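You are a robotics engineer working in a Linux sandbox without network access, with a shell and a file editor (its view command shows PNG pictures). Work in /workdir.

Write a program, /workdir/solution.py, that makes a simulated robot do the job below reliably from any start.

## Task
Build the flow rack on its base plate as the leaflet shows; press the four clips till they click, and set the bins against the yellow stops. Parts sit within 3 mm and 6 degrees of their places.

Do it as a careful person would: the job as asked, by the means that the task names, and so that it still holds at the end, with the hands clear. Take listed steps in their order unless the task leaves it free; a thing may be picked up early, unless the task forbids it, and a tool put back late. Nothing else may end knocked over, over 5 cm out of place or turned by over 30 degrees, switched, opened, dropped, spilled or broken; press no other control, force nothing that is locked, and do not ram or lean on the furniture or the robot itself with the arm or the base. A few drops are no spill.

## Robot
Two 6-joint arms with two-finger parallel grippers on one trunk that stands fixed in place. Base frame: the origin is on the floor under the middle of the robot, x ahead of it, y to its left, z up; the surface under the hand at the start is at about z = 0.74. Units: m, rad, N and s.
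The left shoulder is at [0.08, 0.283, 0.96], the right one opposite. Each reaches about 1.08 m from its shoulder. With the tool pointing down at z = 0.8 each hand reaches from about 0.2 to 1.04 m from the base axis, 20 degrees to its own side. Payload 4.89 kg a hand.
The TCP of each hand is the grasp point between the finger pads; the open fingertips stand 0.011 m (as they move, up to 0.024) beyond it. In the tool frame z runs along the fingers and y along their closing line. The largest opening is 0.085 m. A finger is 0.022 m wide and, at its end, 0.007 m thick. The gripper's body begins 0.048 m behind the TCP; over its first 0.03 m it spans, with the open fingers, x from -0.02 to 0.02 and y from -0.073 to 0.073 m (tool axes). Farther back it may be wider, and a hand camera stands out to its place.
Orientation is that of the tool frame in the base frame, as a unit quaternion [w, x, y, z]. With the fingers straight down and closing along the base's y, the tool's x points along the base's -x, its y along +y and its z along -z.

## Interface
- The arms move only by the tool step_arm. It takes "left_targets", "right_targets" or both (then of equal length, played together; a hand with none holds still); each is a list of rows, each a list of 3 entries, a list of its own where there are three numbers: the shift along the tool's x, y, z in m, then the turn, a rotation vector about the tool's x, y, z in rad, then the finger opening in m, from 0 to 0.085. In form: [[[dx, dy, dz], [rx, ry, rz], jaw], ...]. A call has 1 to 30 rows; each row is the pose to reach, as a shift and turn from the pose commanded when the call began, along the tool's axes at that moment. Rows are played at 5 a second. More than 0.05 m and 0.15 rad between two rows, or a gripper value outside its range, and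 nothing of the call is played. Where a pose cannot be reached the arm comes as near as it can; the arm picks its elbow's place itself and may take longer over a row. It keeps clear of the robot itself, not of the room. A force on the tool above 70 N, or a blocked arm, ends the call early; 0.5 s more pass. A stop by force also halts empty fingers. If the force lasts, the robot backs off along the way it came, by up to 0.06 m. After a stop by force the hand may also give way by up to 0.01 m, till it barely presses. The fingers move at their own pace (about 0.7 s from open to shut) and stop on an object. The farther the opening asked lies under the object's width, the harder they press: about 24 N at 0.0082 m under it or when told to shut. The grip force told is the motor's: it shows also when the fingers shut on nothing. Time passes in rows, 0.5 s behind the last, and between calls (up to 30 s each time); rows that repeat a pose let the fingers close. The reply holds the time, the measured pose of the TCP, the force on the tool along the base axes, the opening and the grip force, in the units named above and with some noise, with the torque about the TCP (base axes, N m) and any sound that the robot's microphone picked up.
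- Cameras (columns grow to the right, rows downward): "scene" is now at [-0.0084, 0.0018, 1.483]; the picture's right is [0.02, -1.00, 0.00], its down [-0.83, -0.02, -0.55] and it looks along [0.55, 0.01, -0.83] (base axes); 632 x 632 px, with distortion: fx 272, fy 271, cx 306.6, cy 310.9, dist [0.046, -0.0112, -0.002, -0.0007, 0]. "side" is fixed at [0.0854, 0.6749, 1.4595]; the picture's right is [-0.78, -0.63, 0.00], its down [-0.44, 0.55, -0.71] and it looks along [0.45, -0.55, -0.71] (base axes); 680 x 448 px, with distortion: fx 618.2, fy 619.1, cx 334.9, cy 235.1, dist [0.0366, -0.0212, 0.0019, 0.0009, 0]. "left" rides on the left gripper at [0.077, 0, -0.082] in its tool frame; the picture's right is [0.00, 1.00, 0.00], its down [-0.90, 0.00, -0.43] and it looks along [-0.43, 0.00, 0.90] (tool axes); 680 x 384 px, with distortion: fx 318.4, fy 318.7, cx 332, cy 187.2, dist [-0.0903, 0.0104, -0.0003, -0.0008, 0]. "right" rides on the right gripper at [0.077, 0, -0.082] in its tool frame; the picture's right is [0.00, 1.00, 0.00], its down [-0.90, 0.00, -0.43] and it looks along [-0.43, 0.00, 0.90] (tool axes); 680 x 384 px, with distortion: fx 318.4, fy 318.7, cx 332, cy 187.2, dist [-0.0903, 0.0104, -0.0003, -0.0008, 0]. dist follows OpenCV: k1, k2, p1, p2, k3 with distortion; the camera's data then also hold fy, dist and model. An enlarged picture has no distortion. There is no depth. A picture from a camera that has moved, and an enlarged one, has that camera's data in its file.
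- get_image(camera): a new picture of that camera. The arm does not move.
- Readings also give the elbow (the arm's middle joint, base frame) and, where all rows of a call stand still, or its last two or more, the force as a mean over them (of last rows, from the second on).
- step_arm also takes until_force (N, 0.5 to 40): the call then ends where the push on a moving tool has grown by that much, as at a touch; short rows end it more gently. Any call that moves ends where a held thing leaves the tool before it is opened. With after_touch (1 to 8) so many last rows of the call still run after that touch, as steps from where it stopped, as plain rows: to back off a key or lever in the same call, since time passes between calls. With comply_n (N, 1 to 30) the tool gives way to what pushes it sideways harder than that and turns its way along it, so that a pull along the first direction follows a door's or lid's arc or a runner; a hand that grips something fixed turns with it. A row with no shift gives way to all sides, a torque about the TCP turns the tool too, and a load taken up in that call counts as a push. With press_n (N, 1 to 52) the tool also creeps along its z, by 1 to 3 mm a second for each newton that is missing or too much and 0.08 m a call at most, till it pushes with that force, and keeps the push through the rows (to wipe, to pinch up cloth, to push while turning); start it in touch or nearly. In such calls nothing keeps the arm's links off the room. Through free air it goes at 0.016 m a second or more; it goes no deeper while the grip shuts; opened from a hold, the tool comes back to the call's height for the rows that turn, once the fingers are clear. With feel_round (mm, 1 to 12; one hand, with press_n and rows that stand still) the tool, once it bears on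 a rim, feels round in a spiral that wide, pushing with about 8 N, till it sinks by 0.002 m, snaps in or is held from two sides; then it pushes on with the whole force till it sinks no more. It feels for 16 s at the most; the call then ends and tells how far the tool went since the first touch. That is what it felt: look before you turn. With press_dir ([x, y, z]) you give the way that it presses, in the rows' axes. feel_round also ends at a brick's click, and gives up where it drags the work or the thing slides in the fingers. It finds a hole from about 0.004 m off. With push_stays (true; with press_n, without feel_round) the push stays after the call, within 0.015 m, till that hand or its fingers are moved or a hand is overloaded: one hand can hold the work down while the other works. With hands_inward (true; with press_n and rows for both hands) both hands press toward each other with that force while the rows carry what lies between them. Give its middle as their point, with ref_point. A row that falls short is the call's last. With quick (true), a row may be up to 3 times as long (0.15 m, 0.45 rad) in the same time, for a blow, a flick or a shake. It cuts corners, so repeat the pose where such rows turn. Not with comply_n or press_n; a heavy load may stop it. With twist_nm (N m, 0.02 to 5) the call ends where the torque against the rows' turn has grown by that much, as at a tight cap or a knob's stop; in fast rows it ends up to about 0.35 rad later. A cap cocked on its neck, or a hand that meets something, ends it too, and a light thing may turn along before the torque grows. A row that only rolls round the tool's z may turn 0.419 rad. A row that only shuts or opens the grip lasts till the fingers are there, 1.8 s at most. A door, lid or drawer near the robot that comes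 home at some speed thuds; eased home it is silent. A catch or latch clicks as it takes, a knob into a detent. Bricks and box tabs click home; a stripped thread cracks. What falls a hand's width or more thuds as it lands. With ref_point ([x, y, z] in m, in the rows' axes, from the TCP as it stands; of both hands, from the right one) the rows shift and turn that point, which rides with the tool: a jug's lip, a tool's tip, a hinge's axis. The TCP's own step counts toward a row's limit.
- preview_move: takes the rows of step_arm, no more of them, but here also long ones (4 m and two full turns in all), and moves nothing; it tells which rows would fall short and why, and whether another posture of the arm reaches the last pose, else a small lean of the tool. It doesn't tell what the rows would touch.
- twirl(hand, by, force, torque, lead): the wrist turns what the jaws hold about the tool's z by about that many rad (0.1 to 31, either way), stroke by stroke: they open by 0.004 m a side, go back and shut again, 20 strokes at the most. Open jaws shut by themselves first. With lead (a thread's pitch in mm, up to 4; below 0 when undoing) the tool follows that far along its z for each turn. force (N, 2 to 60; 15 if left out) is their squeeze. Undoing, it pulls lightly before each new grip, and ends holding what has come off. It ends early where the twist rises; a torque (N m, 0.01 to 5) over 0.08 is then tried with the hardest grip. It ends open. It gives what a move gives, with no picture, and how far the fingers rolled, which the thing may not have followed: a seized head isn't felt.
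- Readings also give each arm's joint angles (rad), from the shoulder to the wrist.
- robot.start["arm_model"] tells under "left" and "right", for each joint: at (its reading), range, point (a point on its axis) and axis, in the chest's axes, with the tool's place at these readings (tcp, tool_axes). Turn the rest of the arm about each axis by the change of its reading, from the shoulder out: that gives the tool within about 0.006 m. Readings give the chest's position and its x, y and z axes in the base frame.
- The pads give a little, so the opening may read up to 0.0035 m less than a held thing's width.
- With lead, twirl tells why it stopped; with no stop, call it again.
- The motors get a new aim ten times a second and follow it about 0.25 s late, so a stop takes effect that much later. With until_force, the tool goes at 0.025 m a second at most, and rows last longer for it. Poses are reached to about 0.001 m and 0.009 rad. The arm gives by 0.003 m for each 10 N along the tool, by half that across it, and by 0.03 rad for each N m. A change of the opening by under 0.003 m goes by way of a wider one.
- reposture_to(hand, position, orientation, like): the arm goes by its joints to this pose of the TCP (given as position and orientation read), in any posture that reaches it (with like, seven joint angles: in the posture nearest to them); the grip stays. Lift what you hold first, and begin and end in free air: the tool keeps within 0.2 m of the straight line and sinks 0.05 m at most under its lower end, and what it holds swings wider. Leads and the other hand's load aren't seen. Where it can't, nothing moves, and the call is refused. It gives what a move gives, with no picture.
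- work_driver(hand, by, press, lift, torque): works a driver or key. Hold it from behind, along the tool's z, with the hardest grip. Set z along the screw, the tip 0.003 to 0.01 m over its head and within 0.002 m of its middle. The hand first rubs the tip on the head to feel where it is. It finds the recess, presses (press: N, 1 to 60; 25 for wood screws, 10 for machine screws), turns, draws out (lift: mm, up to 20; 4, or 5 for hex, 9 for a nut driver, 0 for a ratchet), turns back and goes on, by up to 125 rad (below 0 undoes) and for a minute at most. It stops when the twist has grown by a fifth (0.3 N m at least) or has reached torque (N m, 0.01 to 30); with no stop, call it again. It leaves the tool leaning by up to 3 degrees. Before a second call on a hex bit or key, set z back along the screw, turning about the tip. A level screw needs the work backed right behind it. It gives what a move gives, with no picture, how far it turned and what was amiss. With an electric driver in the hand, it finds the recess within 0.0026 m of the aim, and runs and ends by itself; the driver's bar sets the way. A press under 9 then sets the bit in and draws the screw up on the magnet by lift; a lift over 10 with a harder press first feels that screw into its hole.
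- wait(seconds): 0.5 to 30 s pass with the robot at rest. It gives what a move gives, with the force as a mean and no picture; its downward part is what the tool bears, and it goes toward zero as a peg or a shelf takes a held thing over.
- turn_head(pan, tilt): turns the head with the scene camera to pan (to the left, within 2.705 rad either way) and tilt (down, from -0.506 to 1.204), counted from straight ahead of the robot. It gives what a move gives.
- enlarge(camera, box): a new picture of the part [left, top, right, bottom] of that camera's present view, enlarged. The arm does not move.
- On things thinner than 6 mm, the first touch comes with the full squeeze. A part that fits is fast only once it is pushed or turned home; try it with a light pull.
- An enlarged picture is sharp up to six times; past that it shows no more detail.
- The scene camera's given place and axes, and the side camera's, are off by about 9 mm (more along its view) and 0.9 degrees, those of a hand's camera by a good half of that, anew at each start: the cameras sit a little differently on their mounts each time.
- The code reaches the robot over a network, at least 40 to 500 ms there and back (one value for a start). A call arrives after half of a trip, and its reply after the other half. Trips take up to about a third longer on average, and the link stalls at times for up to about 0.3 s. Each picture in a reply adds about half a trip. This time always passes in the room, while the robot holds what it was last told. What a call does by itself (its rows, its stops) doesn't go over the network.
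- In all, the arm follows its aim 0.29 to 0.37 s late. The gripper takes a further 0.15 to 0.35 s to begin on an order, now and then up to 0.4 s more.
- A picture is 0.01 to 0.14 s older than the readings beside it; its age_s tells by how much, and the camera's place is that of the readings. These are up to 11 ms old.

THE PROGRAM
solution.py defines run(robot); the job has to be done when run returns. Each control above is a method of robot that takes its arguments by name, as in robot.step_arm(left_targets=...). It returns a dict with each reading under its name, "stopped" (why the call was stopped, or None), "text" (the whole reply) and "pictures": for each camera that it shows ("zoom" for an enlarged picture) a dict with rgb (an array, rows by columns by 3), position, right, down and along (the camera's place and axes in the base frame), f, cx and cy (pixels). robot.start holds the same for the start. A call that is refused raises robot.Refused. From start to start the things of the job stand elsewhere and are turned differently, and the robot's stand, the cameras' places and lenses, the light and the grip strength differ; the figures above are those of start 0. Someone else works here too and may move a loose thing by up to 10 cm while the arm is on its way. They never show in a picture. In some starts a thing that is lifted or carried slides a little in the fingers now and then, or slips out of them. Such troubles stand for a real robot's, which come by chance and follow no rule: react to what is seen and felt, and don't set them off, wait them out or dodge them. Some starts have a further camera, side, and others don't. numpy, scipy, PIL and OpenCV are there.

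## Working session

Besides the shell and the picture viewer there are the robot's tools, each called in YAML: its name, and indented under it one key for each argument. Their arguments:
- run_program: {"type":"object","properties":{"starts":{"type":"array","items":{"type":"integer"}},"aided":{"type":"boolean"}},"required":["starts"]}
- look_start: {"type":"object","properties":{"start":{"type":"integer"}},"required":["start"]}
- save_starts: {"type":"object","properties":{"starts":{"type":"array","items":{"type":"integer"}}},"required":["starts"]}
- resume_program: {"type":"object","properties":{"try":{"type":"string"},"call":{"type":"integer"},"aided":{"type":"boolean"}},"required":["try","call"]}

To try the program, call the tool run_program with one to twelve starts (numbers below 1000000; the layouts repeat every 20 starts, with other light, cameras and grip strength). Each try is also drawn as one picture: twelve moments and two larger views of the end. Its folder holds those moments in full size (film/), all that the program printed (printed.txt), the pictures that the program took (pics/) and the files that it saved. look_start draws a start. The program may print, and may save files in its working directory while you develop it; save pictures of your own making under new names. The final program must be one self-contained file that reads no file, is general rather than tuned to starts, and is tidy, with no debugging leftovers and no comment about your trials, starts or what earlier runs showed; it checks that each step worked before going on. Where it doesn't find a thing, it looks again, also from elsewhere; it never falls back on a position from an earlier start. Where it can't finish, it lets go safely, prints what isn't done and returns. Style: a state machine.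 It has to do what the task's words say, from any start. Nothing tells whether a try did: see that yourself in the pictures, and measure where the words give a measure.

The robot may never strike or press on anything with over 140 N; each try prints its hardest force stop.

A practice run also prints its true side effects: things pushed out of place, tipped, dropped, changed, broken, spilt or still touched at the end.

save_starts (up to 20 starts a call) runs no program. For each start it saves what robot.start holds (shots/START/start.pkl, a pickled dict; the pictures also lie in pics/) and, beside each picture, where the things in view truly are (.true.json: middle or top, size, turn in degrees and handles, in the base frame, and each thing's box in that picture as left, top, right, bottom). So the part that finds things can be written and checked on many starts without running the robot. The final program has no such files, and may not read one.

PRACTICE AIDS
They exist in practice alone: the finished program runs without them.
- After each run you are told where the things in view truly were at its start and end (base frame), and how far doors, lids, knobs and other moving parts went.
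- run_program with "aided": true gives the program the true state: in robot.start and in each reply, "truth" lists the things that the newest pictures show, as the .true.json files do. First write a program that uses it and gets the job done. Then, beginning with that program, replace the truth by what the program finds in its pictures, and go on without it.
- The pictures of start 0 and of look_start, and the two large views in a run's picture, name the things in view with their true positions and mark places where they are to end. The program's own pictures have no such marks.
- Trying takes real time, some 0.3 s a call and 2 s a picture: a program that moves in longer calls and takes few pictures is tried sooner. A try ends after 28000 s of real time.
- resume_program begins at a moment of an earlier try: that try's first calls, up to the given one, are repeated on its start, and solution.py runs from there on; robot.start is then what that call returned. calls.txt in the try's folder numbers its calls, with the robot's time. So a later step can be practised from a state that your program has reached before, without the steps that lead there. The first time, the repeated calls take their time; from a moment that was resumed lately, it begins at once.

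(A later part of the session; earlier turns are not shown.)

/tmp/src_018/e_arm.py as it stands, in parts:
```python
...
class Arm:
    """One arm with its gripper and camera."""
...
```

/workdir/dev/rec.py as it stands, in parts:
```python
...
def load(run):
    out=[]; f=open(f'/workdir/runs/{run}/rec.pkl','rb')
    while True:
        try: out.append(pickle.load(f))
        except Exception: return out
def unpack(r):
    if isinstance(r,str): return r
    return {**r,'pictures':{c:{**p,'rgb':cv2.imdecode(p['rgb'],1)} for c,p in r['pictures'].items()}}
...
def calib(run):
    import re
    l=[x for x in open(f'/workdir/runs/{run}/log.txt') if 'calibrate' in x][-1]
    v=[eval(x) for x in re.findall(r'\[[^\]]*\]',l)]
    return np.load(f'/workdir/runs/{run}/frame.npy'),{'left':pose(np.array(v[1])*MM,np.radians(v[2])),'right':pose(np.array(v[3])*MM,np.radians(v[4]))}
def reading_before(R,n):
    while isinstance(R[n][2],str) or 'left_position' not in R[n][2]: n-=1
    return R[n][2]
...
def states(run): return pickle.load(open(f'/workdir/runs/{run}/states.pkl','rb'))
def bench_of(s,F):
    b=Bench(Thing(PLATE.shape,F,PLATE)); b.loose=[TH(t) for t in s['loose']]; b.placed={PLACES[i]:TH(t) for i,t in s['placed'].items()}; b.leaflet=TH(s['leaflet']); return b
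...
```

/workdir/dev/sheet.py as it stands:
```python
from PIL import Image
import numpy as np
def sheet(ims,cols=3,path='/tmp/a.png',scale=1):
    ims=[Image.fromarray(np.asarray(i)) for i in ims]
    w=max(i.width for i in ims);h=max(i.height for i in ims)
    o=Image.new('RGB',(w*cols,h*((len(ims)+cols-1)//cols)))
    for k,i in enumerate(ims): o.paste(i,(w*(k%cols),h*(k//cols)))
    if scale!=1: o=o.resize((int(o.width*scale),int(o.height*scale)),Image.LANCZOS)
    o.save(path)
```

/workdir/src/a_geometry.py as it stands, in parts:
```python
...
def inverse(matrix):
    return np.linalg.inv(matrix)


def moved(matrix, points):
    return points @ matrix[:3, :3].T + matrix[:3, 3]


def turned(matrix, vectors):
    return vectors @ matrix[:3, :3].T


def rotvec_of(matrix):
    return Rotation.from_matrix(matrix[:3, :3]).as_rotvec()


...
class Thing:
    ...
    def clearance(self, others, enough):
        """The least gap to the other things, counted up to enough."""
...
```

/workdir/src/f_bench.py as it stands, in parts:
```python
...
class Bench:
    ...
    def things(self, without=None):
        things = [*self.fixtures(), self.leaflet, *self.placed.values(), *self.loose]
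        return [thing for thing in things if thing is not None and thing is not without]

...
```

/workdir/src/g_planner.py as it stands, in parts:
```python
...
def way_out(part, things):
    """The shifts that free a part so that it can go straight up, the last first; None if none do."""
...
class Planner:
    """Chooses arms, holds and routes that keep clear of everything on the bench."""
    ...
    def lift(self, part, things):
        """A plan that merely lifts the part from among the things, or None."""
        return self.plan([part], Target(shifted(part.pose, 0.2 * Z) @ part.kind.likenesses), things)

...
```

```bash
cd /workdir && cat src/f_bench.py; cat dev/why.py; cat dev/rec.py
```

```text
# --------------------------------------------------------------------------------------- the bench

SURE, DOUBTFUL = 0.45, 0.3
KIT_AREA = np.array([(-0.33, -0.37), (0.24, 0.34)])
SPARE_AREA = np.array([(-0.29, -0.28), (0.14, 0.28)])
TOLERANCE = (2.3 * MM, 5 * DEG)
ANYHOW = (0.02, 0.02, 0.02, 0.3, 0.3, 0.3)


def grid(area, spacing):
    return [(x, y) for x in np.arange(*area[:, 0], spacing) for y in np.arange(*area[:, 1], spacing)]


def spot_plate(view, height):
    """The likeliest places of the base plate in a wide view."""
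    guesses = [Thing(PLATE.shape, pose((x, y, height)), PLATE)
               for x, y in grid(np.array([(0.35, -0.65), (1.0, 0.7)]), 0.1)]
    return distinct([find for guess in guesses for find, _ in search_patch([view], guess, 0.07)], 3)


def fit_plate(view, plate, headings, reach=0.04):
    """The plate as one view shows it, sought near a guess, turned by any of the headings."""
    guesses = [slide_model(view, plate, heading + np.arange(-8, 9, 2) * DEG, reach) for heading in headings]
    return best_fit(guesses, [view], (0.02, 0.02, 0.01, 0, 0, 0.1), reaches=(9, 6, 4, 2.5, 1.5))


def calibrated(plate, sightings, reaches):
    """Corrects the mounts of the hand cameras so that all views agree on the plate, and returns it.

    Each sighting is an arm, a view from its camera and the plate's pose as that view alone has it.
    """
    arms = list(dict.fromkeys(arm for arm, _, _ in sightings))
    unknowns = np.concatenate([np.zeros(4)] + [[*arm.mount[:3, 3], *rotvec_of(arm.mount)] for arm in arms])

    def applied(values):
        for arm, mount in zip(arms, values[4:].reshape(-1, 2, 3)):
            arm.mount = pose(*mount)
        for arm, view, _ in sightings:
            view.pose = view.told_pose @ arm.mount
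        return nudged(plate.pose, np.array([*values[:3], 0, 0, values[3]]))

    def misfits(values, matches):
        frame = applied(values)
        return np.concatenate([edge_misfit(view, frame, points, targets, normals) * weights
                               for view, points, targets, normals, weights in matches] + [10 * values])

    poses = [seen for _, _, seen in sightings]
    for reach in reaches:
        matches = []
        for (_, view, _), seen in zip(sightings, poses):
            chosen, scale = seen_edges(view, plate.at(seen), ()), MM * view.scale(plate.position)
            if len(chosen) > 30:
                targets, normals, strength = view.edge_matches(plate.at(seen), chosen, max(reach * scale, 1.5))
                matches.append((view, plate.shape.edges[0][chosen], targets, normals, strength / scale))
        unknowns = least_squares(misfits, unknowns, args=(matches,), loss="soft_l1", f_scale=0.1,
                                 x_scale=1e-3, max_nfev=30).x
        poses = [applied(unknowns)] * len(sightings)
    return rated(plate.at(poses[0]), [view for _, view, _ in sightings])


def right_way_up(part, views):
    """The part; a sign is turned so that its top is the half that bears the white letters."""
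    def whiteness(sign):
        letters = moved(sign.pose, np.array([(0, y, z) for y in range(-22, 23) for z in (4, 8, 12)]) * MM)
        return sum(sampled(view.rgb, view.project(letters)[None])[..., 0].mean() for view in views)

    if part.kind is not SIGN:
        return part
    return max(part, replace(part, pose=part.pose @ OVERTURNED), key=whiteness)


class Bench:
    """What is known to stand on the bench."""

    def __init__(self, plate):
        self.plate = plate
        self.leaflet = None
        self.loose = []
        self.placed = {}
        self.searched = []

    @property
    def frame(self):
        return self.plate.pose

    @property
    def level(self):
        return self.frame[2, 3]

    def fixtures(self):
        return [self.plate, *(Thing(shape, self.frame) for shape in STANDS)]

    def things(self, without=None):
        things = [*self.fixtures(), self.leaflet, *self.placed.values(), *self.loose]
        return [thing for thing in things if thing is not None and thing is not without]

    def lacking(self):
        """How many parts of each kind are unaccounted for."""
        return KIT - Counter(part.kind for part in [*self.loose, *self.placed.values()])

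    def wanted(self, place):
        """The part as it should sit at a place; one that rides on another part follows that one."""
        frame = self.frame
        if place.carrier in self.placed:
            frame = self.placed[place.carrier].pose @ inverse(place.carrier.pose)
        return Thing(place.kind.shape, frame @ place.pose, place.kind)

    def gaps(self, kind):
        """The parts of this kind as they should sit at the places that are still empty."""
        return [self.wanted(place) for place in PLACES if place.kind is kind and place not in self.placed]

    def neighbours(self, place):
        """The filled places of the same kind that are no more than a finger away from this one."""
        return [other for other, part in self.placed.items()
                if other.kind is place.kind and part.clearance([self.wanted(place)], 0.025) < 0.025]

    def find_leaflet(self, view, frame):
        """Looks for the leaflet's stand behind the plate, which the view has at frame."""
        guess = Thing(LEAFLET.shape, frame @ pose((0.26, 0, -LEAFLET.shape.low[2])), LEAFLET)
        found = best_fit([slide_model(view, guess, np.arange(-30, 31, 2) * DEG, 0.1)], [view],
                         (0.03, 0.03, 0, 0, 0, 0.1), reaches=(15, 10, 6, 4))
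        if self.leaflet is None or found.score > self.leaflet.score:
            self.leaflet = Thing(found.shape, self.frame @ inverse(frame) @ found.pose, LEAFLET, found.score)

    def candidates(self, kind, views):
        """Things in the views that look like an upright part of this kind."""
        height = self.level + np.mean(kind.footings)
        guesses = [Thing(kind.shape, self.frame @ pose((x, y, 0)), kind).standing_on(height)
                   for x, y in grid(KIT_AREA + 0.02, PATCH)]
        rough = [find for guess in guesses for find, _ in search_patch(views, guess) if self.has_room(find, 10 * MM)]
        for find, footing in itertools.product(distinct(rough, 6 + 4 * self.lacking()[kind]), kind.footings):
            found = best_fit(self.both_ways(find.standing_on(self.level + footing)), views, ON_LEVEL, self.things())
            if not footing or found.clearance(self.things(), 0.01) < 2 * MM:
                yield found

    def find_kit(self, views):
        """Looks in the views for the parts as they are laid out, all upright."""
        finds = [find for kind in self.lacking() for find in self.candidates(kind, views)]
        for find in sorted(finds, key=lambda thing: -thing.score):
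            if (find.score > SURE and self.lacking()[find.kind] and self.has_room(find, 2.5 * MM)
                    and coverage(find, views, self.things()) > 0.5):
                self.loose.append(find)

    def strange_spots(self, kind, views, count):
        """The points, near the table or on the rack, where the views hint most at a stray part."""
        points = moved(self.frame, np.array([(x, y, z) for x, y in grid(KIT_AREA, 0.012)
                                             for z in np.arange(0.015, 0.16, 0.02)
                                             if z < 0.06 or max(abs(x), abs(y)) < 0.13]))
        total, seen = np.zeros((2, len(points)))
        for view in views:
            shown = view.shows(points, self.things())
            columns, rows = view.project(points[shown]).astype(int).T
            total[shown] += strangeness(view, self.things(), kind)[rows, columns]
            seen += shown
        scores = total / (seen + 0.7) * ramp(length(points - self.plate.position), 0.5, 0.2)
        for spot in self.searched:
            scores[length(points - spot) < 0.03] *= 0.6
        for _ in range(count):
            spot = points[scores.argmax()]
            scores[length((points - spot) * (1, 1, 0.7)) < 0.04] = 0
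            self.searched.append(spot)
            yield spot

    def lying_at(self, kind, spot, views):
        """The best match in the views for a part near the spot, however it is tilted; or None."""
        others, views = self.things(), [view for view in views if view.shows(spot[None])[0]]
        guesses = [Thing(kind.shape, shifted(attitude, spot), kind) for attitude in kind.attitudes]
        rough = {find: view for guess in guesses
                 for find, view in search_patch(views, guess, 0.015 + 0.5 * kind.shape.radius)}
        finds = []
        for find in distinct(rough, 20):
            find, ray = fit(find, [rough[find]], ANYHOW, others, (4, 2.5)), unit(find.position - rough[find].eye)
            find = best_of(rated(find.at(shifted(find.pose, depth * ray)), views, others, 4 * MM)
                           for depth in np.arange(-0.04, 0.041, 0.01))
            finds.append(rated(fit(find, views, ANYHOW, others, (5, 4, 2.5)), views, others))
        finds = [find for find in finds if self.has_room(find, 12 * MM)]
        return best_fit(distinct(finds, 6), views, ANYHOW, others, reaches=(2.5, 1.5, 1)) if finds else None

    def suspects(self, kind, views):
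        """What may be a stray part of this kind in the views: upright finds, then any others."""
        def likely(finds, least):
            return distinct([find for find in finds if find and find.score > least
                             and any(own_evidence(find, view, self.things()) > DOUBTFUL for view in views)], 3)

        yield from likely(self.candidates(kind, views), SURE)
        spots = [*self.strange_spots(kind, views, 4 + len(views) // 2), *(part.position for part in self.gaps(kind))]
        yield from likely([self.lying_at(kind, spot, views) for spot in spots], DOUBTFUL)

    def identified(self, guess, views):
        """The part that lies near the guess, if two or more close views agree on it; or None."""
        others = self.things()
        guesses = [fit(way, views, ON_LEVEL, others, (6, 4, 2.5)) for way in self.both_ways(guess)]
        guesses += filter(None, [self.lying_at(guess.kind, guess.position, views)])
        part = best_fit(guesses, views, ANYHOW, others, reaches=(2.5, 1.5, 1))
        shown = [own_evidence(part, view, others) for view in views if rated(part, [view], others).score > DOUBTFUL]
        if len(shown) > 1 and min(part.score, np.mean(shown)) > SURE and self.has_room(part, 12 * MM):
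            return right_way_up(self.settled(part, views), views)
        return None

    def settled(self, part, views):
        """The part laid square on the table or the plate, if it is seen to lie nearly so."""
        for rest, twin, footing in itertools.product(part.kind.rests, part.kind.likenesses, (0, 8 * MM)):
            slope = rotvec_of(turn_onto(turned(part.pose @ twin @ rest.T, Z), Z))
            square = part.at(nudged(part.pose, np.append(0 * Z, slope))).standing_on(self.level + footing)
            if np.less(deviation(part, square.pose), (2.5 * MM, 6 * DEG)).all():
                square = best_fit([square], views, ON_LEVEL, self.things(), reaches=(1.5, 1))
                return square if square.score > 0.93 * part.score else part
        return part

    def hidden(self, points, eye):
        """The share of the points that the things hide from the eye."""
        return np.any([thing.hides(points, eye, 0) for thing in self.things()], 0).mean()

    @staticmethod
    def both_ways(part):
        """The part as it is and, unless that makes no difference, turned end for end."""
        return [part] if len(part.kind.twins) > 1 else [part, part.at(part.pose @ HALF_TURN)]

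    def within(self, area, points):
        x_y = moved(inverse(self.frame), points)[..., :2]
        return ((x_y > area[0]) & (x_y < area[1])).all()

    def has_room(self, find, overlap):
        """Whether a part could be where it was found, given everything else."""
        known = [*self.loose, *self.placed.values()]
        return (self.within(KIT_AREA, find.position) and find.bottom > self.level - overlap
                and all(length(find.position - part.position) > 12 * MM for part in known)
                and find.clearance(self.things(), 0) > -overlap)

    def check_loose(self, views):
        """Follows the loose parts that the views show; forgets those that are gone and tells where they were."""
        spots = []
        for part in list(self.loose):
            others = self.things(without=part)
            if coverage(part, views, others) > 0.65 and rated(part, views, others).score < 0.7 * part.score:
                found = best_fit([part], views, ON_LEVEL, others)
                if found.score > 0.8 * part.score:
                    self.loose[self.loose.index(part)] = found
                elif found.score < DOUBTFUL or apart(found.pose, part.pose)[0] > 4 * MM:
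                    self.loose.remove(part)
                    spots.append(part.position)
        return spots

    def measured(self, place, views):
        """The part at a place as the views show it."""
        wanted, others = self.wanted(place), self.things(without=self.placed.get(place))
        play = np.array(place.play) * (np.array(place.play) > (5 * MM,) * 3 + (10 * DEG,) * 3)
        guesses = [wanted.at(nudged(wanted.pose, share * play, wanted.pose))
                   for share in ((0, -0.3, 0.3, -0.6, 0.6) if play.any() else (0,))]
        return best_fit(guesses, views, place.play, others, reaches=(2.5, 1.5, 1), axes=wanted.pose)

    def in_place(self, place, part):
        return part.score > DOUBTFUL and np.less(deviation(part, self.frame @ place.pose), TOLERANCE).all()

    def is_fast(self, place):
        """Whether a placed part is snapped on, or lies under a later one."""
        later = [self.wanted(other) for other in PLACES[PLACES.index(place) + 1:] if other in self.placed]
        return place.kind is CLIP or any(part.clearance([self.wanted(place)], 2 * MM) < MM for part in later)

    def seems_off(self, place, views):
        """Whether the views show that a placed part may have left its place."""
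        part = self.placed[place]
        return (coverage(part, views, self.things(without=part)) > 0.5
                and not self.in_place(place, self.measured(place, views)))
"""why.py run: for each halted grasp/approach, the believed part against the truth"""
from rec import *
for run in sys.argv[1:]:
    R=load(run); S=states(run); F,M=calib(run); print(run)
    for k,(nm,a,b) in enumerate(S[:-1]):
        if (nm,S[k+1][0]) in (('grasp','recover'),('approach','search'),('seat','recover')):
            p=b['plan']; t=TH(p['part']); tr=true_of(R,a['n'] if nm!='approach' else b['n'],t,.05); r=reading_before(R,b['n'])
            print(' ',a['n'],nm,b['side'][0],t.kind.name,(moved(inverse(F),t.position)*1e3).round(),'up',t.pose[2,:3].round(2),f's{t.score:.2f}','err',None if tr is None else ((t.position-tr)*1e3).round(1),'w',round(p['width']*1e3),'tilt',round(np.degrees(np.arccos(-p['pick'][2,2].clip(-1,1)))),'tool off',(moved(inverse(p['put' if nm=='seat' else 'pick']),b['tool'][:3,3])*1e3).round(1),np.round(r[b['side']+'_ft_force']))
from lib import *
import sys
def load(run):
    out=[]; f=open(f'/workdir/runs/{run}/rec.pkl','rb')
    while True:
        try: out.append(pickle.load(f))
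        except Exception: return out
def unpack(r):
    if isinstance(r,str): return r
    return {**r,'pictures':{c:{**p,'rgb':cv2.imdecode(p['rgb'],1)} for c,p in r['pictures'].items()}}
def pic(R,n): return next(iter(unpack(R[n][2])['pictures'].values()))
def tool(r,side): return pose(r[side+'_position'],Rotation.from_quat(np.roll(r[side+'_orientation'],-1)).as_rotvec())
def calls(R,a,b):
    for n in range(a,b+1):
        name,kw,r=R[n]
        if isinstance(r,str): print(n,name,'REFUSED',r[:200]); continue
        if name=='step_arm':
            s='left' if 'left_targets' in kw else 'right'; rows=kw[s+'_targets']
            print(n,f"t{r['t']:.0f}",s[0],len(rows),'rows',(np.array(rows[-1][0])*1000).round(1),f'j{rows[-1][2]*1000:.0f}',{k:v for k,v in kw.items() if 'targets' not in k} or '','->',(np.array(r[s+'_position'])*1000).round(1),'F',np.round(r[s+'_ft_force'],1),f"w{r[s+'_grip_width']*1000:.1f}",(r['stopped'] or '')[:70],r.get('heard') or '')
        elif name=='preview_move': print(n,name,r['text'][:150].replace('\n',' '))
        else: print(n,name,kw)
class Stop(BaseException): pass
class Replay:
    class Refused(Exception): pass
    def __init__(s,R,until): s.R=R; s.n=0; s.until=until; s.start=unpack(R[0][2]); s.t=0
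    def __getattr__(s,name):
        def call(**kw):
            if s.n>=s.until or s.n+1>=len(s.R): raise Stop
            s.n+=1; nm,k,r=s.R[s.n]
            if nm!=name: print('DIVERGED',s.n,nm,name); raise Stop
            if isinstance(r,str): raise s.Refused(r)
            return unpack(r)
        return call
def calib(run):
    import re
    l=[x for x in open(f'/workdir/runs/{run}/log.txt') if 'calibrate' in x][-1]
    v=[eval(x) for x in re.findall(r'\[[^\]]*\]',l)]
    return np.load(f'/workdir/runs/{run}/frame.npy'),{'left':pose(np.array(v[1])*MM,np.radians(v[2])),'right':pose(np.array(v[3])*MM,np.radians(v[4]))}
def reading_before(R,n):
    while isinstance(R[n][2],str) or 'left_position' not in R[n][2]: n-=1
    return R[n][2]
def view_at(R,n,mounts):
    side=R[n][1]['camera']; r=reading_before(R,n); p=pic(R,n); T=tool(r,side)
    told=camera_pose_of(p); told[:3,3]=moved(T,CAMERA[:3,3])
    v=View(p,told,[gripper(T,float(np.clip(r[side+'_grip_width'],0,.085)),False)],mounts[side]); v.tool=T; v.side=side; return v
def truth(R,n):
    while n>=0 and (isinstance(R[n][2],str) or not R[n][2].get('truth')): n-=1
    return R[n][2]['truth']
def save(ims,cols=2,fn='/tmp/a.png',w=None):
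    if w: ims=[cv2.resize(i,(w,int(i.shape[0]*w/i.shape[1])),interpolation=cv2.INTER_AREA) for i in ims]
    sheet(ims,cols,fn)
if __name__=='__main__':
    R=load(sys.argv[1])
    if sys.argv[2]=='p':
        ims=[]
        for n in map(int,sys.argv[3:]):
            im=pic(R,n)['rgb'].copy(); cv2.putText(im,str(n),(5,20),0,0.7,(255,255,0),2); ims.append(im)
        save(ims,2 if len(ims)>1 else 1,w=680)
    else: calls(R,int(sys.argv[2]),int(sys.argv[3]))
KINDS={k.name:k for k in [*KIT,LEAFLET,PLATE]}
def TH(t): return t and Thing(KINDS[t[0]].shape,t[1],KINDS[t[0]],t[2])
def states(run): return pickle.load(open(f'/workdir/runs/{run}/states.pkl','rb'))
def bench_of(s,F):
    b=Bench(Thing(PLATE.shape,F,PLATE)); b.loose=[TH(t) for t in s['loose']]; b.placed={PLACES[i]:TH(t) for i,t in s['placed'].items()}; b.leaflet=TH(s['leaflet']); return b
def true_of(R,n,t,lim=0.015):
    c=[np.array(x['centre']) for x in truth(R,n) if NAMES.get(x['name']) is t.kind]
    c=[x for x in c if length(x-t.position)<lim]
    return min(c,key=lambda x:length(x-t.position)) if c else None
def recal(run,R,S):
    F,M0=calib(run)
    if not run.startswith('008'): return F,M0
    class A: pass
    arms={s:A() for s in M0}
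    for s in M0: arms[s].mount=M0[s]
    a,b=[(a['n'],b['n']) for nm,a,b in S if nm=='calibrate'][0]
    V=[view_at(R,n,M0) for n in range(a+1,b+1) if R[n][0]=='enlarge']
    return calibrated(Thing(PLATE.shape,F,PLATE),[(arms[v.side],v,F) for v in V],(1,0.7)).pose,{s:arms[s].mount for s in arms}
```

```bash
cd /workdir && cat src/c_kinds.py; cat src/e_arm.py
```

```text
# ------------------------------------------------------------------------- the parts and the leaflet

UPRIGHT, HALF_TURN = np.eye(4), turn(Z, np.pi)
OVERTURNED, ON_SIDE, ON_END = turn(X, np.pi), turn(X, np.pi / 2), turn(Y, np.pi / 2)
FULL_CIRCLE = np.arange(0, 360, 15) * DEG
MAKESHIFT = 8


@dataclass(frozen=True, eq=False)
class Hold:
    """A way to hold a part: the tool's pose in the part's frame and the width between the fingers.

    One that costs MAKESHIFT or more serves only to shift or turn the part on the table.
    """
    pose: np.ndarray
    width: float
    cost: float = 0.0


def holds(axis, width, spot, depths, cost=0.0, shifts=(0,)):
    """The holds that close along an axis of the part and come at a spot from all round (in mm).

    The fingertips reach one of the depths beyond the spot. A shift sets the hand along the part toward
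    its camera's side, so that the camera sees the end of a long part. Later depths and shifts cost more.
    """
    found, lengthwise = [], np.cross(axis, Z)
    for (deep, depth), (far, shift) in itertools.product(enumerate(depths), enumerate(shifts)):
        for closing, lean in itertools.product((axis, -axis), FULL_CIRCLE):
            along = turned(turn(axis, lean), -Z if lengthwise.any() else X)
            to_camera = np.cross(closing, along)
            tips = np.add(spot, depth * along + shift * np.sign(to_camera @ lengthwise) * lengthwise) * MM
            tool = pose(tips - fingertip(width * MM) * along)
            tool[:3, :3] = np.column_stack([to_camera, closing, along])
            found.append(Hold(tool, width * MM, cost + 1.5 * deep + far))
    return found


def makeshifts(*pinches):
    """Makeshift holds, from the axis, the width and the spot of each pinch."""
    return [hold for pinch in pinches for hold in holds(*pinch, (5,), MAKESHIFT)]


def nips(axis, width, spot, cost):
    """The holds that take the sign with the fingertips' very edges where it lies flat."""
    found = []
    for hold in holds(axis, width, spot, (0,), cost):
        across, _, along = hold.pose[0, :3]
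        if abs(along) > 0.6:
            shift = np.sign(along) * (0.8 - 11 * abs(across)) * MM * X
            found.append(replace(hold, pose=shifted(hold.pose, shift)))
    return found


@dataclass(frozen=True, eq=False)
class Kind:
    """A kind of thing.

    Rests are the ways it can lie, the best first. Twins are the turns that leave it looking the same,
    besides any turn about its spin axis. Footings are the heights above the table where it may be laid
    out, and cradles the poses in the rack's frame where it can be left safely.
    """
    name: str
    shape: Shape
    rests: tuple = (UPRIGHT,)
    twins: tuple = (UPRIGHT,)
    holds: list = ()
    spin_axis: np.ndarray = None
    footings: tuple = (0.0,)
    cradles: tuple = ()

    @cached_property
    def likenesses(self):
        if self.spin_axis is None:
            return np.array(self.twins)
        return np.array([turn(self.spin_axis, angle) @ twin for twin in self.twins for angle in FULL_CIRCLE])

    @cached_property
    def attitudes(self):
        """The rests and, some 15 degrees apart, all other ways it can be tilted."""
        attitudes = list(self.rests)
        for up in all_round(600):
            if (np.array(attitudes)[:, 2, :3] @ self.likenesses[:, :3, :3] @ up).max() < np.cos(15 * DEG):
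                attitudes.append(turn_onto(up, Z))
        return attitudes


def post_kind(name, colour, size):
    return Kind(name, pipe_shape(colour, size), (UPRIGHT, ON_END), (UPRIGHT, OVERTURNED),
                holds(Y, 28, (0, 0, size / 2 - 20), (14, 6))
                + makeshifts((Y, 28, (0, 0, 0)), (Y, 28, (0, 0, size / 2 - 6))), spin_axis=Z)


def bin_kind(colour):
    return Kind(f"{colour} bin", bin_shape(colour), (UPRIGHT, ON_END, ON_SIDE, ON_SIDE.T, ON_END.T, OVERTURNED),
                holds=holds(Y, 48, (4, 0, 6), (12, 4)) + holds(X, 2.5, (38.75, 0, 10), (8,), 5)
                + makeshifts(*((axis, width, (8, y, z)) for y in (-22.75, 22.75)
                               for axis, width, z in ((Y, 2.5, 10), (Z, 42, 0)))))


LONG_POST = post_kind("cream post", "grey", 95)
SHORT_POST = post_kind("blue post", "blue", 70)
SADDLE = Kind("saddle", saddle_shape(), (UPRIGHT, turn(Y, 83 * DEG), ON_SIDE, OVERTURNED), (UPRIGHT, HALF_TURN),
              holds(X, 42.6, (0, 0, 6), (14, 6)) + holds(X, 35.6, (0, 0, 16), (6,), 2)
              + holds(Y, 36, (0, 0, -8), (7, 1), 2)
              + makeshifts((unit(X + Y), 36, (0, 0, -14)), (unit(X - Y), 36, (0, 0, -14)),
                           (X, 3.5, (16, 0, 15)), (Z, 44, (14, 0, 0)), (Y, 26, (16, 0, 12))))
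RAIL = Kind("rail", pipe_shape("grey", 210, ON_SIDE), twins=(UPRIGHT, HALF_TURN),
            holds=[hold for hold in holds(X, 28, (0, 0, 0), (12, 8, 4.5), shifts=(27, 42, 12, 0, -20))
                   + makeshifts((X, 28, (0, 70, 0))) if hold.pose[2, 2] < -0.8],
            spin_axis=Y, footings=(0, 6 * MM, 8 * MM),
            cradles=tuple(pose((-0.01, y, 0.02), np.pi / 2 * Z) for y in (0.16, -0.16)))
CLIP = Kind("clip", clip_shape(), (UPRIGHT, ON_SIDE, ON_END, OVERTURNED), (UPRIGHT, HALF_TURN),
            holds(X, 42.6, (0, 0, -2), (8, 4, 0)) + holds(Y, 24, (0, 0, 11), (12, 4), 3)
            + makeshifts((unit(7 * X + 4 * Y), 48.9, (0, 0, -2)), (unit(7 * X - 4 * Y), 48.9, (0, 0, -2)),
                         (X, 2.2, (20.2, 0, -4)), (Y, 24, (17, 0, 2)), (Z, 2.2, (0, 0, 11.4))))
TRACK = Kind("track", track_shape(), (UPRIGHT, turn(X, 67 * DEG), turn(X, -67 * DEG), OVERTURNED),
             holds=holds(Y, 56, (0, 0, 7), (14, 6, 0), shifts=(18, 32, 0))
             + makeshifts((X, 4, (-48.6, 0, -15)), (X, 4, (-93, 0, 14)), (Y, 56, (65, 0, 7)), (Y, 56, (-65, 0, 7)),
                          (Y, 3, (0, 26.5, 10)), (Y, 3, (0, -26.5, 10))))
RED_BIN, YELLOW_BIN = bin_kind("red"), bin_kind("yellow")
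SIGN = Kind("sign", centred([("green", box((0, 3), (0, 70), (0, 46)))]), (ON_END,), (UPRIGHT, HALF_TURN),
            holds(Y, 70, (0, 0, 8), (8, 2)) + nips(Y, 70, (0, 0, 8), 4) + nips(Z, 46, (0, 0, 0), MAKESHIFT),
            footings=(3 * MM,))
PLATE = Kind("base plate", plate_shape())
STANDS = stand_shapes()
LEAFLET = Kind("leaflet", centred([("grey", prism([(0, 0), (145, 268), (146, 0)], 211))], 12 * MM))


@dataclass(frozen=True, eq=False)
class Place:
    """Where a part belongs, in the rack's frame, and how it gets there.

    The way in is a list of shifts from the place in the part's axes, the last one just clear of it.
    The part is pushed home with push (N). Play tells how far it can be off once it is in.
    """
    kind: Kind
    where: str
    pose: np.ndarray
    way_in: np.ndarray
    push: float
    play: tuple
    carrier: "Place" = None

    def __str__(self):
        return f"{self.kind.name} ({self.where})"

    @property
    def tight(self):
        """Whether the place keeps its part upright, so that it can be pressed home from above."""
        return self.kind in (LONG_POST, SHORT_POST, SADDLE, CLIP)


def leaflet_places():
    """The places of all parts, in the leaflet's order."""
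    def place(kind, where, frame, position, way_in, push, play, carrier=None):
        return Place(kind, where, frame @ pose(np.array(position) * MM), np.array(way_in) * MM, push,
                     tuple(np.array(play) * ((MM,) * 3 + (DEG,) * 3)), carrier)

    ends = (("back", 65, 95), ("front", -65, 70))
    sides = (("left", 1), ("right", -1))
    corners = [(f"{end} {side}", x, 85 * way, size) for end, x, size in ends for side, way in sides]
    slope = pose(108.5 * MM * Z, -np.arctan2(25, 130) * Y)
    posts = [place(LONG_POST if x > 0 else SHORT_POST, where, UPRIGHT, (x, y, 8 + size / 2),
                   [(0, 0, 29)], 12, (2, 2, 0, 0, 0, 0)) for where, x, y, size in corners]
    saddles = [place(SADDLE, where, UPRIGHT, (x, y, size + 10), [(0, 0, 24)], 12, (2, 2, 0, 0, 0, 90))
               for where, x, y, size in corners]
    rails = [place(RAIL, end, UPRIGHT, (x, 0, size + 26), [(0, 0, 24)], 8, (1, 20, 0, 0, 0, 0))
             for end, x, size in ends]
    clips = [place(CLIP, where, UPRIGHT, (x, y, size + 30.7), [(0, 0, 20)], 14, (2, 10, 0, 0, 0, 5))
             for where, x, y, size in corners]
    tracks = [place(TRACK, side, slope, (0, 36.5 * way, 14), [(0, 0, 23)], 6, (2, 20, 0, 0, 0, 5))
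              for side, way in sides]
    bins = [place(kind, track.where, track.pose, (-52, 0, 24), [(4, 0, 18)], 4, (20, 3, 0, 0, 0, 3), track)
            for kind, track in ((YELLOW_BIN, tracks[1]), (RED_BIN, tracks[0]))]
    sign = place(SIGN, "front slot", UPRIGHT, (-106, 0, 31), [(-20, 0, 35), (0, 0, 17)], 11,
                 (5.2, 2, 0, 0, 12, 3))
    return posts + saddles + rails + clips + tracks + bins + [sign]


PLACES = leaflet_places()
KIT = Counter(place.kind for place in PLACES)


# -------------------------------------------------------------------------------------------- arms

OPEN, SHUT = 0.085, 0.0
SQUEEZE = 12 * MM
DOWNWARD = turn(Y, np.pi)
CAMERA = pose((0.077, 0, -0.082), -0.445 * Y) @ turn(Z, np.pi / 2)
GAZE = 0.27
REST_BEARING = 2.2  # So far round that a resting arm's shoulder leaves room for the other hand.
WIDE_SWING = 1.3
FAST, BRISK, SLOW, GENTLE, CREEPING = np.array([45, 25, 15, 5, 2]) * MM


class Halted(Exception):
    """A step could not be carried through."""


def lookout(point, gaze, distance, heading):
    """The tool pose from which the camera sees the point past the fingers, looking along the gaze."""
    tool = turn_onto(-Z, gaze) @ turn(Z, heading) @ DOWNWARD @ turn(Y, GAZE)
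    return shifted(tool, point - distance * gaze - turned(tool, CAMERA[:3, 3]))


class Arm:
    """One arm with its gripper and camera."""

    def __init__(self, robot, side):
        self.robot = robot
        self.side = side
        self.outward = 1 if side == "left" else -1
        self.shoulder = np.add(robot.start["chest position"], robot.start["arm_model"][side]["point"][0])
        self.rest = pose(self.shoulder, REST_BEARING * self.outward * Z) @ pose((0.35, 0, 0.17)) @ DOWNWARD
        self.reply = robot.start
        self.aim = self.pose
        self.jaw = OPEN
        self.mount = np.eye(4)
        self.clicked = False

    def reading(self, name):
        return np.array(self.reply[f"{self.side}_{name}"])

    @property
    def pose(self):
        rotation = Rotation.from_quat(np.roll(self.reading("orientation"), -1))
        return pose(self.reading("position"), rotation.as_rotvec())

    @property
    def width(self):
        return float(np.clip(self.reading("grip_width"), SHUT, OPEN))

    @property
    def holding(self):
        return self.width > self.jaw + 1.2 * MM

    @property
    def resting(self):
        return apart(self.pose, self.rest)[0] < 0.03

    def bearing(self, point):
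        x, y, _ = point - self.shoulder
        return np.arctan2(y, x)

    def outward_gaze(self, point, slant):
        """The direction that looks down at the point, slanting away from the shoulder."""
        return turned(turn(Z, self.bearing(point)) @ turn(Y, -slant), -Z)

    def posture(self, tools):
        """For tool poses: the arm's pan, the wrist's roll, the arm's span and the wrist's joints."""
        wrist = tools[..., :3, 3] - 0.242 * tools[..., :3, 2]
        x, y, _ = np.moveaxis(wrist - self.shoulder, -1, 0)
        pan = np.arctan2(y, x) + self.outward * np.arcsin(0.134 / np.maximum(np.hypot(x, y), 0.134))
        ahead = np.stack([np.cos(pan), np.sin(pan), 0 * pan], -1)
        aside = np.cross(Z, ahead)
        pitch = np.arctan2(-np.sum(tools[..., :3, 2] * ahead, -1), -tools[..., 2, 2])[..., None]
        roll = np.arctan2(-np.sum(tools[..., :3, 0] * aside, -1), np.sum(tools[..., :3, 1] * aside, -1))
        bend = wrist + 0.1 * (np.sin(pitch) * Z - np.cos(pitch) * ahead)
        forearm = bend + 0.134 * self.outward * aside
        return pan, roll, length(forearm - self.shoulder), (wrist, bend, forearm)

    def strain(self, tools):
        """How awkward tool poses are for this arm; infinite where they are out of its reach."""
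        _, roll, span, (wrist, _, _) = self.posture(tools)
        tilt = np.arccos(np.clip(-tools[..., 2, 2], -1, 1))
        nearness = length((tools[..., :3, 3] - self.shoulder)[..., :2])
        crossing = length((wrist - self.shoulder * (1, -1, 1))[..., :2])
        cost = (tilt / (15 * DEG) + 0.3 * abs(roll) + 3 * ramp(span, 0.72, 0.805) + 3 * ramp(span, 0.24, 0.13)
                + 3 * ramp(nearness, 0.28, 0.16) + 5 * ramp(crossing, 0.4, 0.22))
        possible = (abs(roll) < 2.98) & (span > 0.13) & (span < 0.805) & (tilt < 66 * DEG)
        return np.where(possible, cost, np.inf)

    def wrist_clear(self, tool, things):
        """Whether the wrist's links keep off the things."""
        wrist, bend, forearm = self.posture(tool)[3]
        points = np.concatenate([np.linspace(wrist, bend, 3), np.linspace(bend, forearm, 4)])
        return all(thing.shape.distance(moved(inverse(thing.pose), points)).min() > 0.06
                   for thing in things if thing.bounds[1][2] > points[:, 2].min() - 0.06)

    def swing(self, start, end, step=FAST):
        """Poses from start to end round the shoulder, with the wrist's roll kept in range.

        A wide swing is made with the arm drawn in, so that it keeps off the room.
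        """
        def coordinates(tool):
            x, y, z = tool[:3, 3] - self.shoulder
            lean = unit(np.cross(-Z, tool[:3, 2])) * np.arccos(np.clip(-tool[2, 2], -1, 1))
            unwound = sum(self.posture(tool)[:2])
            heading = unwound + wrapped(heading_of(pose(rotvec=-lean) @ tool) - unwound)
            return np.array([np.arctan2(y, x), np.hypot(x, y), z, heading, *lean])

        def tool_at(angle, radius, height, heading, *lean):
            position = self.shoulder + (radius * np.cos(angle), radius * np.sin(angle), height)
            return pose(position, lean) @ turn(Z, heading) @ DOWNWARD

        def leg(first, last):
            way = length((last - first)[:3] * (max(first[1], last[1]), 1, 1))
            count = int(max(way / step, length((last - first)[3:]) / 0.12)) + 1
            return [tool_at(*values) for values in np.linspace(first, last, count + 1)]

        ends = [coordinates(start), coordinates(end)]
        (inner, outer), corner = sorted(ends, key=lambda values: values[1]), np.mean(ends, 0)
        if abs(inner[0] - outer[0]) > WIDE_SWING:
            corner = np.array([outer[0], inner[1], corner[2], corner[3] + outer[0] - corner[0], *inner[4:]])
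        return leg(ends[0], corner)[:-1] + leg(corner, ends[1])

    def rows(self, tools, jaws=None):
        """The tool poses, with these openings or else the present one, as the targets of a call."""
        rows, rotvec = [], np.zeros(3)
        for tool, jaw in zip(tools, jaws or itertools.repeat(self.jaw)):
            step = inverse(self.aim) @ tool
            short = rotvec_of(step)
            both_ways = np.array([short, short - 2 * np.pi * unit(short)])
            rotvec = both_ways[length(both_ways - rotvec).argmin()]
            rows.append([step[:3, 3].tolist(), rotvec.tolist(), jaw])
        return {f"{self.side}_targets": rows}

    def can_follow(self, tools):
        return "fall short" not in self.robot.preview_move(**self.rows(thinned(np.array(tools), 30)))["text"]

    def reaches(self, tools):
        """Whether the robot lets this arm swing to the first of the poses and go on through the rest."""
        return self.can_follow([*thinned(np.array(self.swing(self.aim, tools[0])), 12), *tools[1:]])

    def step(self, tools, jaws=None, **options):
        """One call that moves through the poses. Tells whether a touch that was asked for ended it."""
        self.reply = self.robot.step_arm(**self.rows(tools, jaws), **options)
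        self.clicked |= any(sound in str(self.reply.get("heard")) for sound in ("snap", "click"))
        reason = self.reply["stopped"] or ("out of reach" in self.reply["text"] and "the arm fell short")
        self.aim = self.pose if reason else tools[-1]
        if reason and "as much as was asked" not in reason:
            raise Halted(reason)
        return bool(reason)

    def follow(self, tools, touch=None):
        """Moves through the poses and comes to rest. Tells whether a push of touch (N) ended the move."""
        options = {"until_force": touch} if touch else {}
        tools = np.array([*tools, tools[-1], tools[-1]])
        if any(self.step(leg, **options) for leg in np.array_split(tools, (len(tools) + 29) // 30)):
            return True
        self.aim = nudged(self.aim, 0.25 * change_between(self.aim, self.pose))
        return False

    def move_to(self, tool, step=SLOW, touch=None):
        return self.follow(line(self.aim, tool, step), touch)

    def feel_through(self, *tools, slack=0):
        """Moves through the poses in what should be free air, but for a slack before the last."""
        if self.follow(path([self.aim, *tools], GENTLE), touch=5) and apart(self.pose, tools[-1])[0] > slack:
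            raise Halted("the hand touched something on its way")

    def set_jaw(self, jaw):
        self.jaw = float(jaw)
        self.follow([self.aim])

    def ease_open(self, jaw):
        """Opens the fingers so slowly that what they held gets no kick."""
        jaws = np.linspace(self.jaw, jaw, 24).tolist()[4:]
        self.step([self.aim] * len(jaws), jaws)
        self.jaw = jaws[-1]

    def view(self, points):
        """A view of the points from the hand's camera."""
        picture = enlarged(self.robot, self.side, self.pose @ CAMERA @ self.mount, points)
        told = camera_pose_of(picture)
        told[:3, 3] = moved(self.pose, CAMERA[:3, 3])
        return View(picture, told, [gripper(self.pose, self.width, with_camera=False)], self.mount)
```

```bash
cd /workdir/dev && grep -n "def plate_shape" -A28 ../src/b_models.py; grep -n "def stand_shapes" -A22 ../src/b_models.py; tail -30 ../runs/027_start64/log.txt | cut -c1-220
```

```text
54:def plate_shape():
55-    sockets = [("black", lathed([(18.45, 8), (18.45, 33)]) + np.array([x, y, 0]) * MM)
56-               for x in (-65, 65) for y in (-85, 85)]
57-    slot = ("black", box((-113.9, -98.2), (-41.9, 41.9), (8, 21)))
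58-    plate = ("grey", box((-117.8, 89.8), (-109.8, 109.8), (0, 8)))
59-    return Shape([plate, slot] + sockets, 4 * MM)
60-
61-
62-def stand_shapes():
63-    """The rails' cradles beside the plate and the sign's holder before it, in the rack's frame."""
64-    blocks = [("grey", np.concatenate([box(ends, (8, 19), (0, 6)), box(ends, (15.5, 19), (16,))]))
65-              for ends in ((-88, -76), (56, 68))]
66-    cradle = [("grey", box((-88, 68), (-19, 19), (0, 3)))] + mirrored(blocks, Y)
67-    holder = (mirrored([("grey", box((2, 9), (-42, 42), (0, 17)))], X)
68-              + mirrored([("grey", box((-2, 2), (36, 42), (0, 17)))], Y))
69-    return [Shape([(colour, corners + shift) for colour, corners in solids], 4 * MM)
70-            for solids, shift in ((cradle, 0.16 * Y), (cradle, -0.16 * Y), (holder, -0.24 * X))]
71-
72-
73-def fingertip(jaw):
74-    """How far the fingertips stand beyond the TCP at this opening."""
75-    return np.sqrt(0.0575 ** 2 - (jaw / 2 - 0.0057) ** 2) - 0.033
76-
77-
78-@lru_cache(maxsize=None)
79-def gripper_shape(jaw_mm):
80-    """The gripper with its camera and wrist, in the tool's frame."""
81-    pad, tip = jaw_mm / 2, fingertip(jaw_mm * MM) / MM
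82-    swing = np.arctan2(tip + 33, pad - 5.7) - np.arctan2(44, 37) - 0.13
62:def stand_shapes():
63-    """The rails' cradles beside the plate and the sign's holder before it, in the rack's frame."""
64-    blocks = [("grey", np.concatenate([box(ends, (8, 19), (0, 6)), box(ends, (15.5, 19), (16,))]))
65-              for ends in ((-88, -76), (56, 68))]
66-    cradle = [("grey", box((-88, 68), (-19, 19), (0, 3)))] + mirrored(blocks, Y)
67-    holder = (mirrored([("grey", box((2, 9), (-42, 42), (0, 17)))], X)
68-              + mirrored([("grey", box((-2, 2), (36, 42), (0, 17)))], Y))
69-    return [Shape([(colour, corners + shift) for colour, corners in solids], 4 * MM)
70-            for solids, shift in ((cradle, 0.16 * Y), (cradle, -0.16 * Y), (holder, -0.24 * X))]
71-
72-
73-def fingertip(jaw):
74-    """How far the fingertips stand beyond the TCP at this opening."""
75-    return np.sqrt(0.0575 ** 2 - (jaw / 2 - 0.0057) ** 2) - 0.033
76-
77-
78-@lru_cache(maxsize=None)
79-def gripper_shape(jaw_mm):
80-    """The gripper with its camera and wrist, in the tool's frame."""
81-    pad, tip = jaw_mm / 2, fingertip(jaw_mm * MM) / MM
82-    swing = np.arctan2(tip + 33, pad - 5.7) - np.arctan2(44, 37) - 0.13
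83-    elbow_y, elbow_z = 30.6 + 31.8 * np.cos(swing), -83.5 + 31.8 * np.sin(swing)
84-    knuckle_y, knuckle_z = 25 + 1.02 * pad, tip - 47 - 0.1 * pad
#477   1015+0   c0.1  choose   red bin (left) right red bin at [385.8, 15.1, 760.3] -> red bin (left) h0.0 w48 tilt 0/11 gap 6.0/6.0
#479   1015+6   c0.1  approach s0.86->0.88 [0.5, -0.3, 0.0]
#482   1021+9   c0.0  grasp    w48.0
#485   1030+6   c0.1  carry    
#487   1036+0   c0.7  align    inhand [0.3, 0.5, 0.5] [0.0, 0.2, 0.1] s0.86
#488   1036+8   c0.0  seat     off [0.9, 0.6, 0.3] [0.3, 0.3, -0.0] F[-0.7, 0.7, -0.2] click False
#491   1044+4   c0.0  release  >VERIFY 
#493   1048+0   c0.2  verify   >CHOOSE s0.86 [0.6, 0.7, 0.0] [0.0, -0.0, -0.5]
#494   1048+0   c0.4  choose   sign (front slot) right sign at [491.9, -200.5, 765.3] -> sign (front slot) h0.0 w70 tilt 30/30 gap 6.0/6.0
#496   1048+4   c0.1  approach s0.87->0.80 [-0.6, -0.7, 0.0]
#499   1052+9   c0.0  grasp    w70.2
#502   1062+9   c0.2  carry    
#505   1070+0   c0.5  align    inhand [-0.3, 0.4, 0.3] [-0.0, -0.2, -0.3] s0.91
#506   1070+7   c0.0  seat     off [-0.5, 0.4, -0.1] [0.3, 0.5, -0.0] F[0.4, 0.5, 1.3] click False
#508   1078+8   c0.0  release  >VERIFY 
#520   examine sign s0.84 no s0.83 [585.8, -107.3, 772.5] up [0.1, -0.04, -0.99]
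#510   1086+21  c5.0  verify   >SEARCH s0.83 [-1.2, -0.1, 2.2] [-177.4, -0.3, -9.3]
#530   examine sign s0.59 no s0.54 [581.5, -111.5, 769.7] up [0.16, -0.02, -0.99]
#537   examine sign s0.82 OK s0.88 [585.6, -107.3, 769.7] up [0.1, -0.0, -1.0]
#520   1107+78  c33.6 search   >CHOOSE lack [] 
#544   1185+0   c1.0  choose   sign (front slot) >SURVEY 
#544   1185+81  c3.1  survey   lack [] sig0.88
#583   1266+0   c1.0  choose   sign (front slot) >SURVEY 
#583   1266+68  c3.3  survey   lack [] sig0.88
#620   1334+0   c1.0  choose   sign (front slot) >SURVEY 
#620   1334+75  c2.9  survey   lack [] sig0.88
#658   1409+0   c0.8  choose   sign (front slot) >SURVEY 
#658   1409+81  c3.0  survey   lack [] sig0.88
#698   1490+0   c1.0  choose   sign (front slot) >WITHDRAW 
#698   1490+14  c0.0  withdraw 
```

```bash
cd /workdir/dev && cat lib.py; cat > tsign3.py <<'EOF'
from rec import *
run,n=sys.argv[1],int(sys.argv[2])
R=load(run); S=states(run); F,M=calib(run)
nm,a,b=[s for s in S if s[0]=='choose' and s[1]['n']==n][0]
bench=bench_of(a,F)
class Rb: start=unpack(R[0][2])
arms=[Arm(Rb,'left'),Arm(Rb,'right')]
for x in arms: x.reply=reading_before(R,n); x.aim=x.pose
P=Planner(bench,arms); part=bench.loose[0]; things=bench.things()
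print(moved(inverse(F),part.position)*1e3, np.degrees(rotvec_of(inverse(F)@part.pose)))
w=way_out(part,things); print('way',None if w is None else [ (turned(inverse(F),x)*1e3).round() for x in w])
for t in things: print(t.kind and t.kind.name, round(part.clearance([t],.03)*1e3,1),end='; ')
print()
print(P.lift(part,things))
EOF
OMP_NUM_THREADS=1 python3 tsign3.py 027_start64 544
```

```text
import glob,pickle,time
for _f in sorted(glob.glob('/workdir/src/[a-y]_*.py')): exec(compile(open(_f).read(),_f,'exec'))
from sheet import sheet
np.set_printoptions(precision=4,suppress=True,linewidth=200)
def T_(tp):
    T=np.eye(4); T[:3,3]=tp[0]; T[:3,:3]=tp[1]; return T
def given(c):
    T=np.eye(4); T[:3,:3]=Rotation.from_matrix(np.array([c[k] for k in ('right','down','along')]).T).as_matrix(); T[:3,3]=c['position']; return T
def draw(view,things,k=1,blockers=(),label=True):
    im=cv2.resize(np.clip(view.rgb,0,255).astype(np.uint8),None,fx=k,fy=k,interpolation=cv2.INTER_CUBIC)
    for t in things:
        e=seen_edges(view,t,[b for b in blockers if b is not t])
        for u in (view.project(moved(t.pose,t.shape.edges[0][e]))+0.5)*k-0.5: cv2.circle(im,(int(round(u[0])),int(round(u[1]))),0 if k<2 else 1,(255,0,255),-1)
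        if t.kind is not None and label and len(e):
            u=view.project(t.position)*k; cv2.putText(im,f'{t.kind.name} {t.score:.2f}',(int(u[0])-20,int(u[1])),0,0.4,(255,255,0),1)
    return im
NAMES={'long cream post':LONG_POST,'short blue post':SHORT_POST,'black pipe saddle':SADDLE,'grey pipe rail':RAIL,'white glide track':TRACK,'small red bin':RED_BIN,'small yellow bin':YELLOW_BIN,'green sign':SIGN,'steel pipe clip':CLIP}
def err(t,T):
    c=[x for x in T if NAMES.get(x['name']) is t.kind]
    if not c: return None
    x=min(c,key=lambda x:length(x['centre']-t.position)); d=(t.position-x['centre'])*1000
    per=360 if len(t.kind.twins)==1 else 180
    a=(np.degrees(np.arctan2(-t.pose[0,1],t.pose[1,1]))-x['yaw']-90+per/2)%per-per/2
    return np.r_[d,0 if 'post' in t.kind.name else a].round(1)
[-107.3627    0.1069   30.3928] [-179.5624    0.0374   -8.9545]
way []
base plate -6.5; None 30.0; None 30.0; None 30.0; leaflet 30.0; cream post 30.0; cream post 30.0; blue post 30.0; blue post 30.0; saddle 30.0; saddle 30.0; saddle 30.0; saddle 30.0; rail 30.0; rail 30.0; clip 30.0; clip 30.0; clip 30.0; clip 30.0; track 30.0; track 30.0; yellow bin 30.0; red bin 30.0; sign -0.0; 
None
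```

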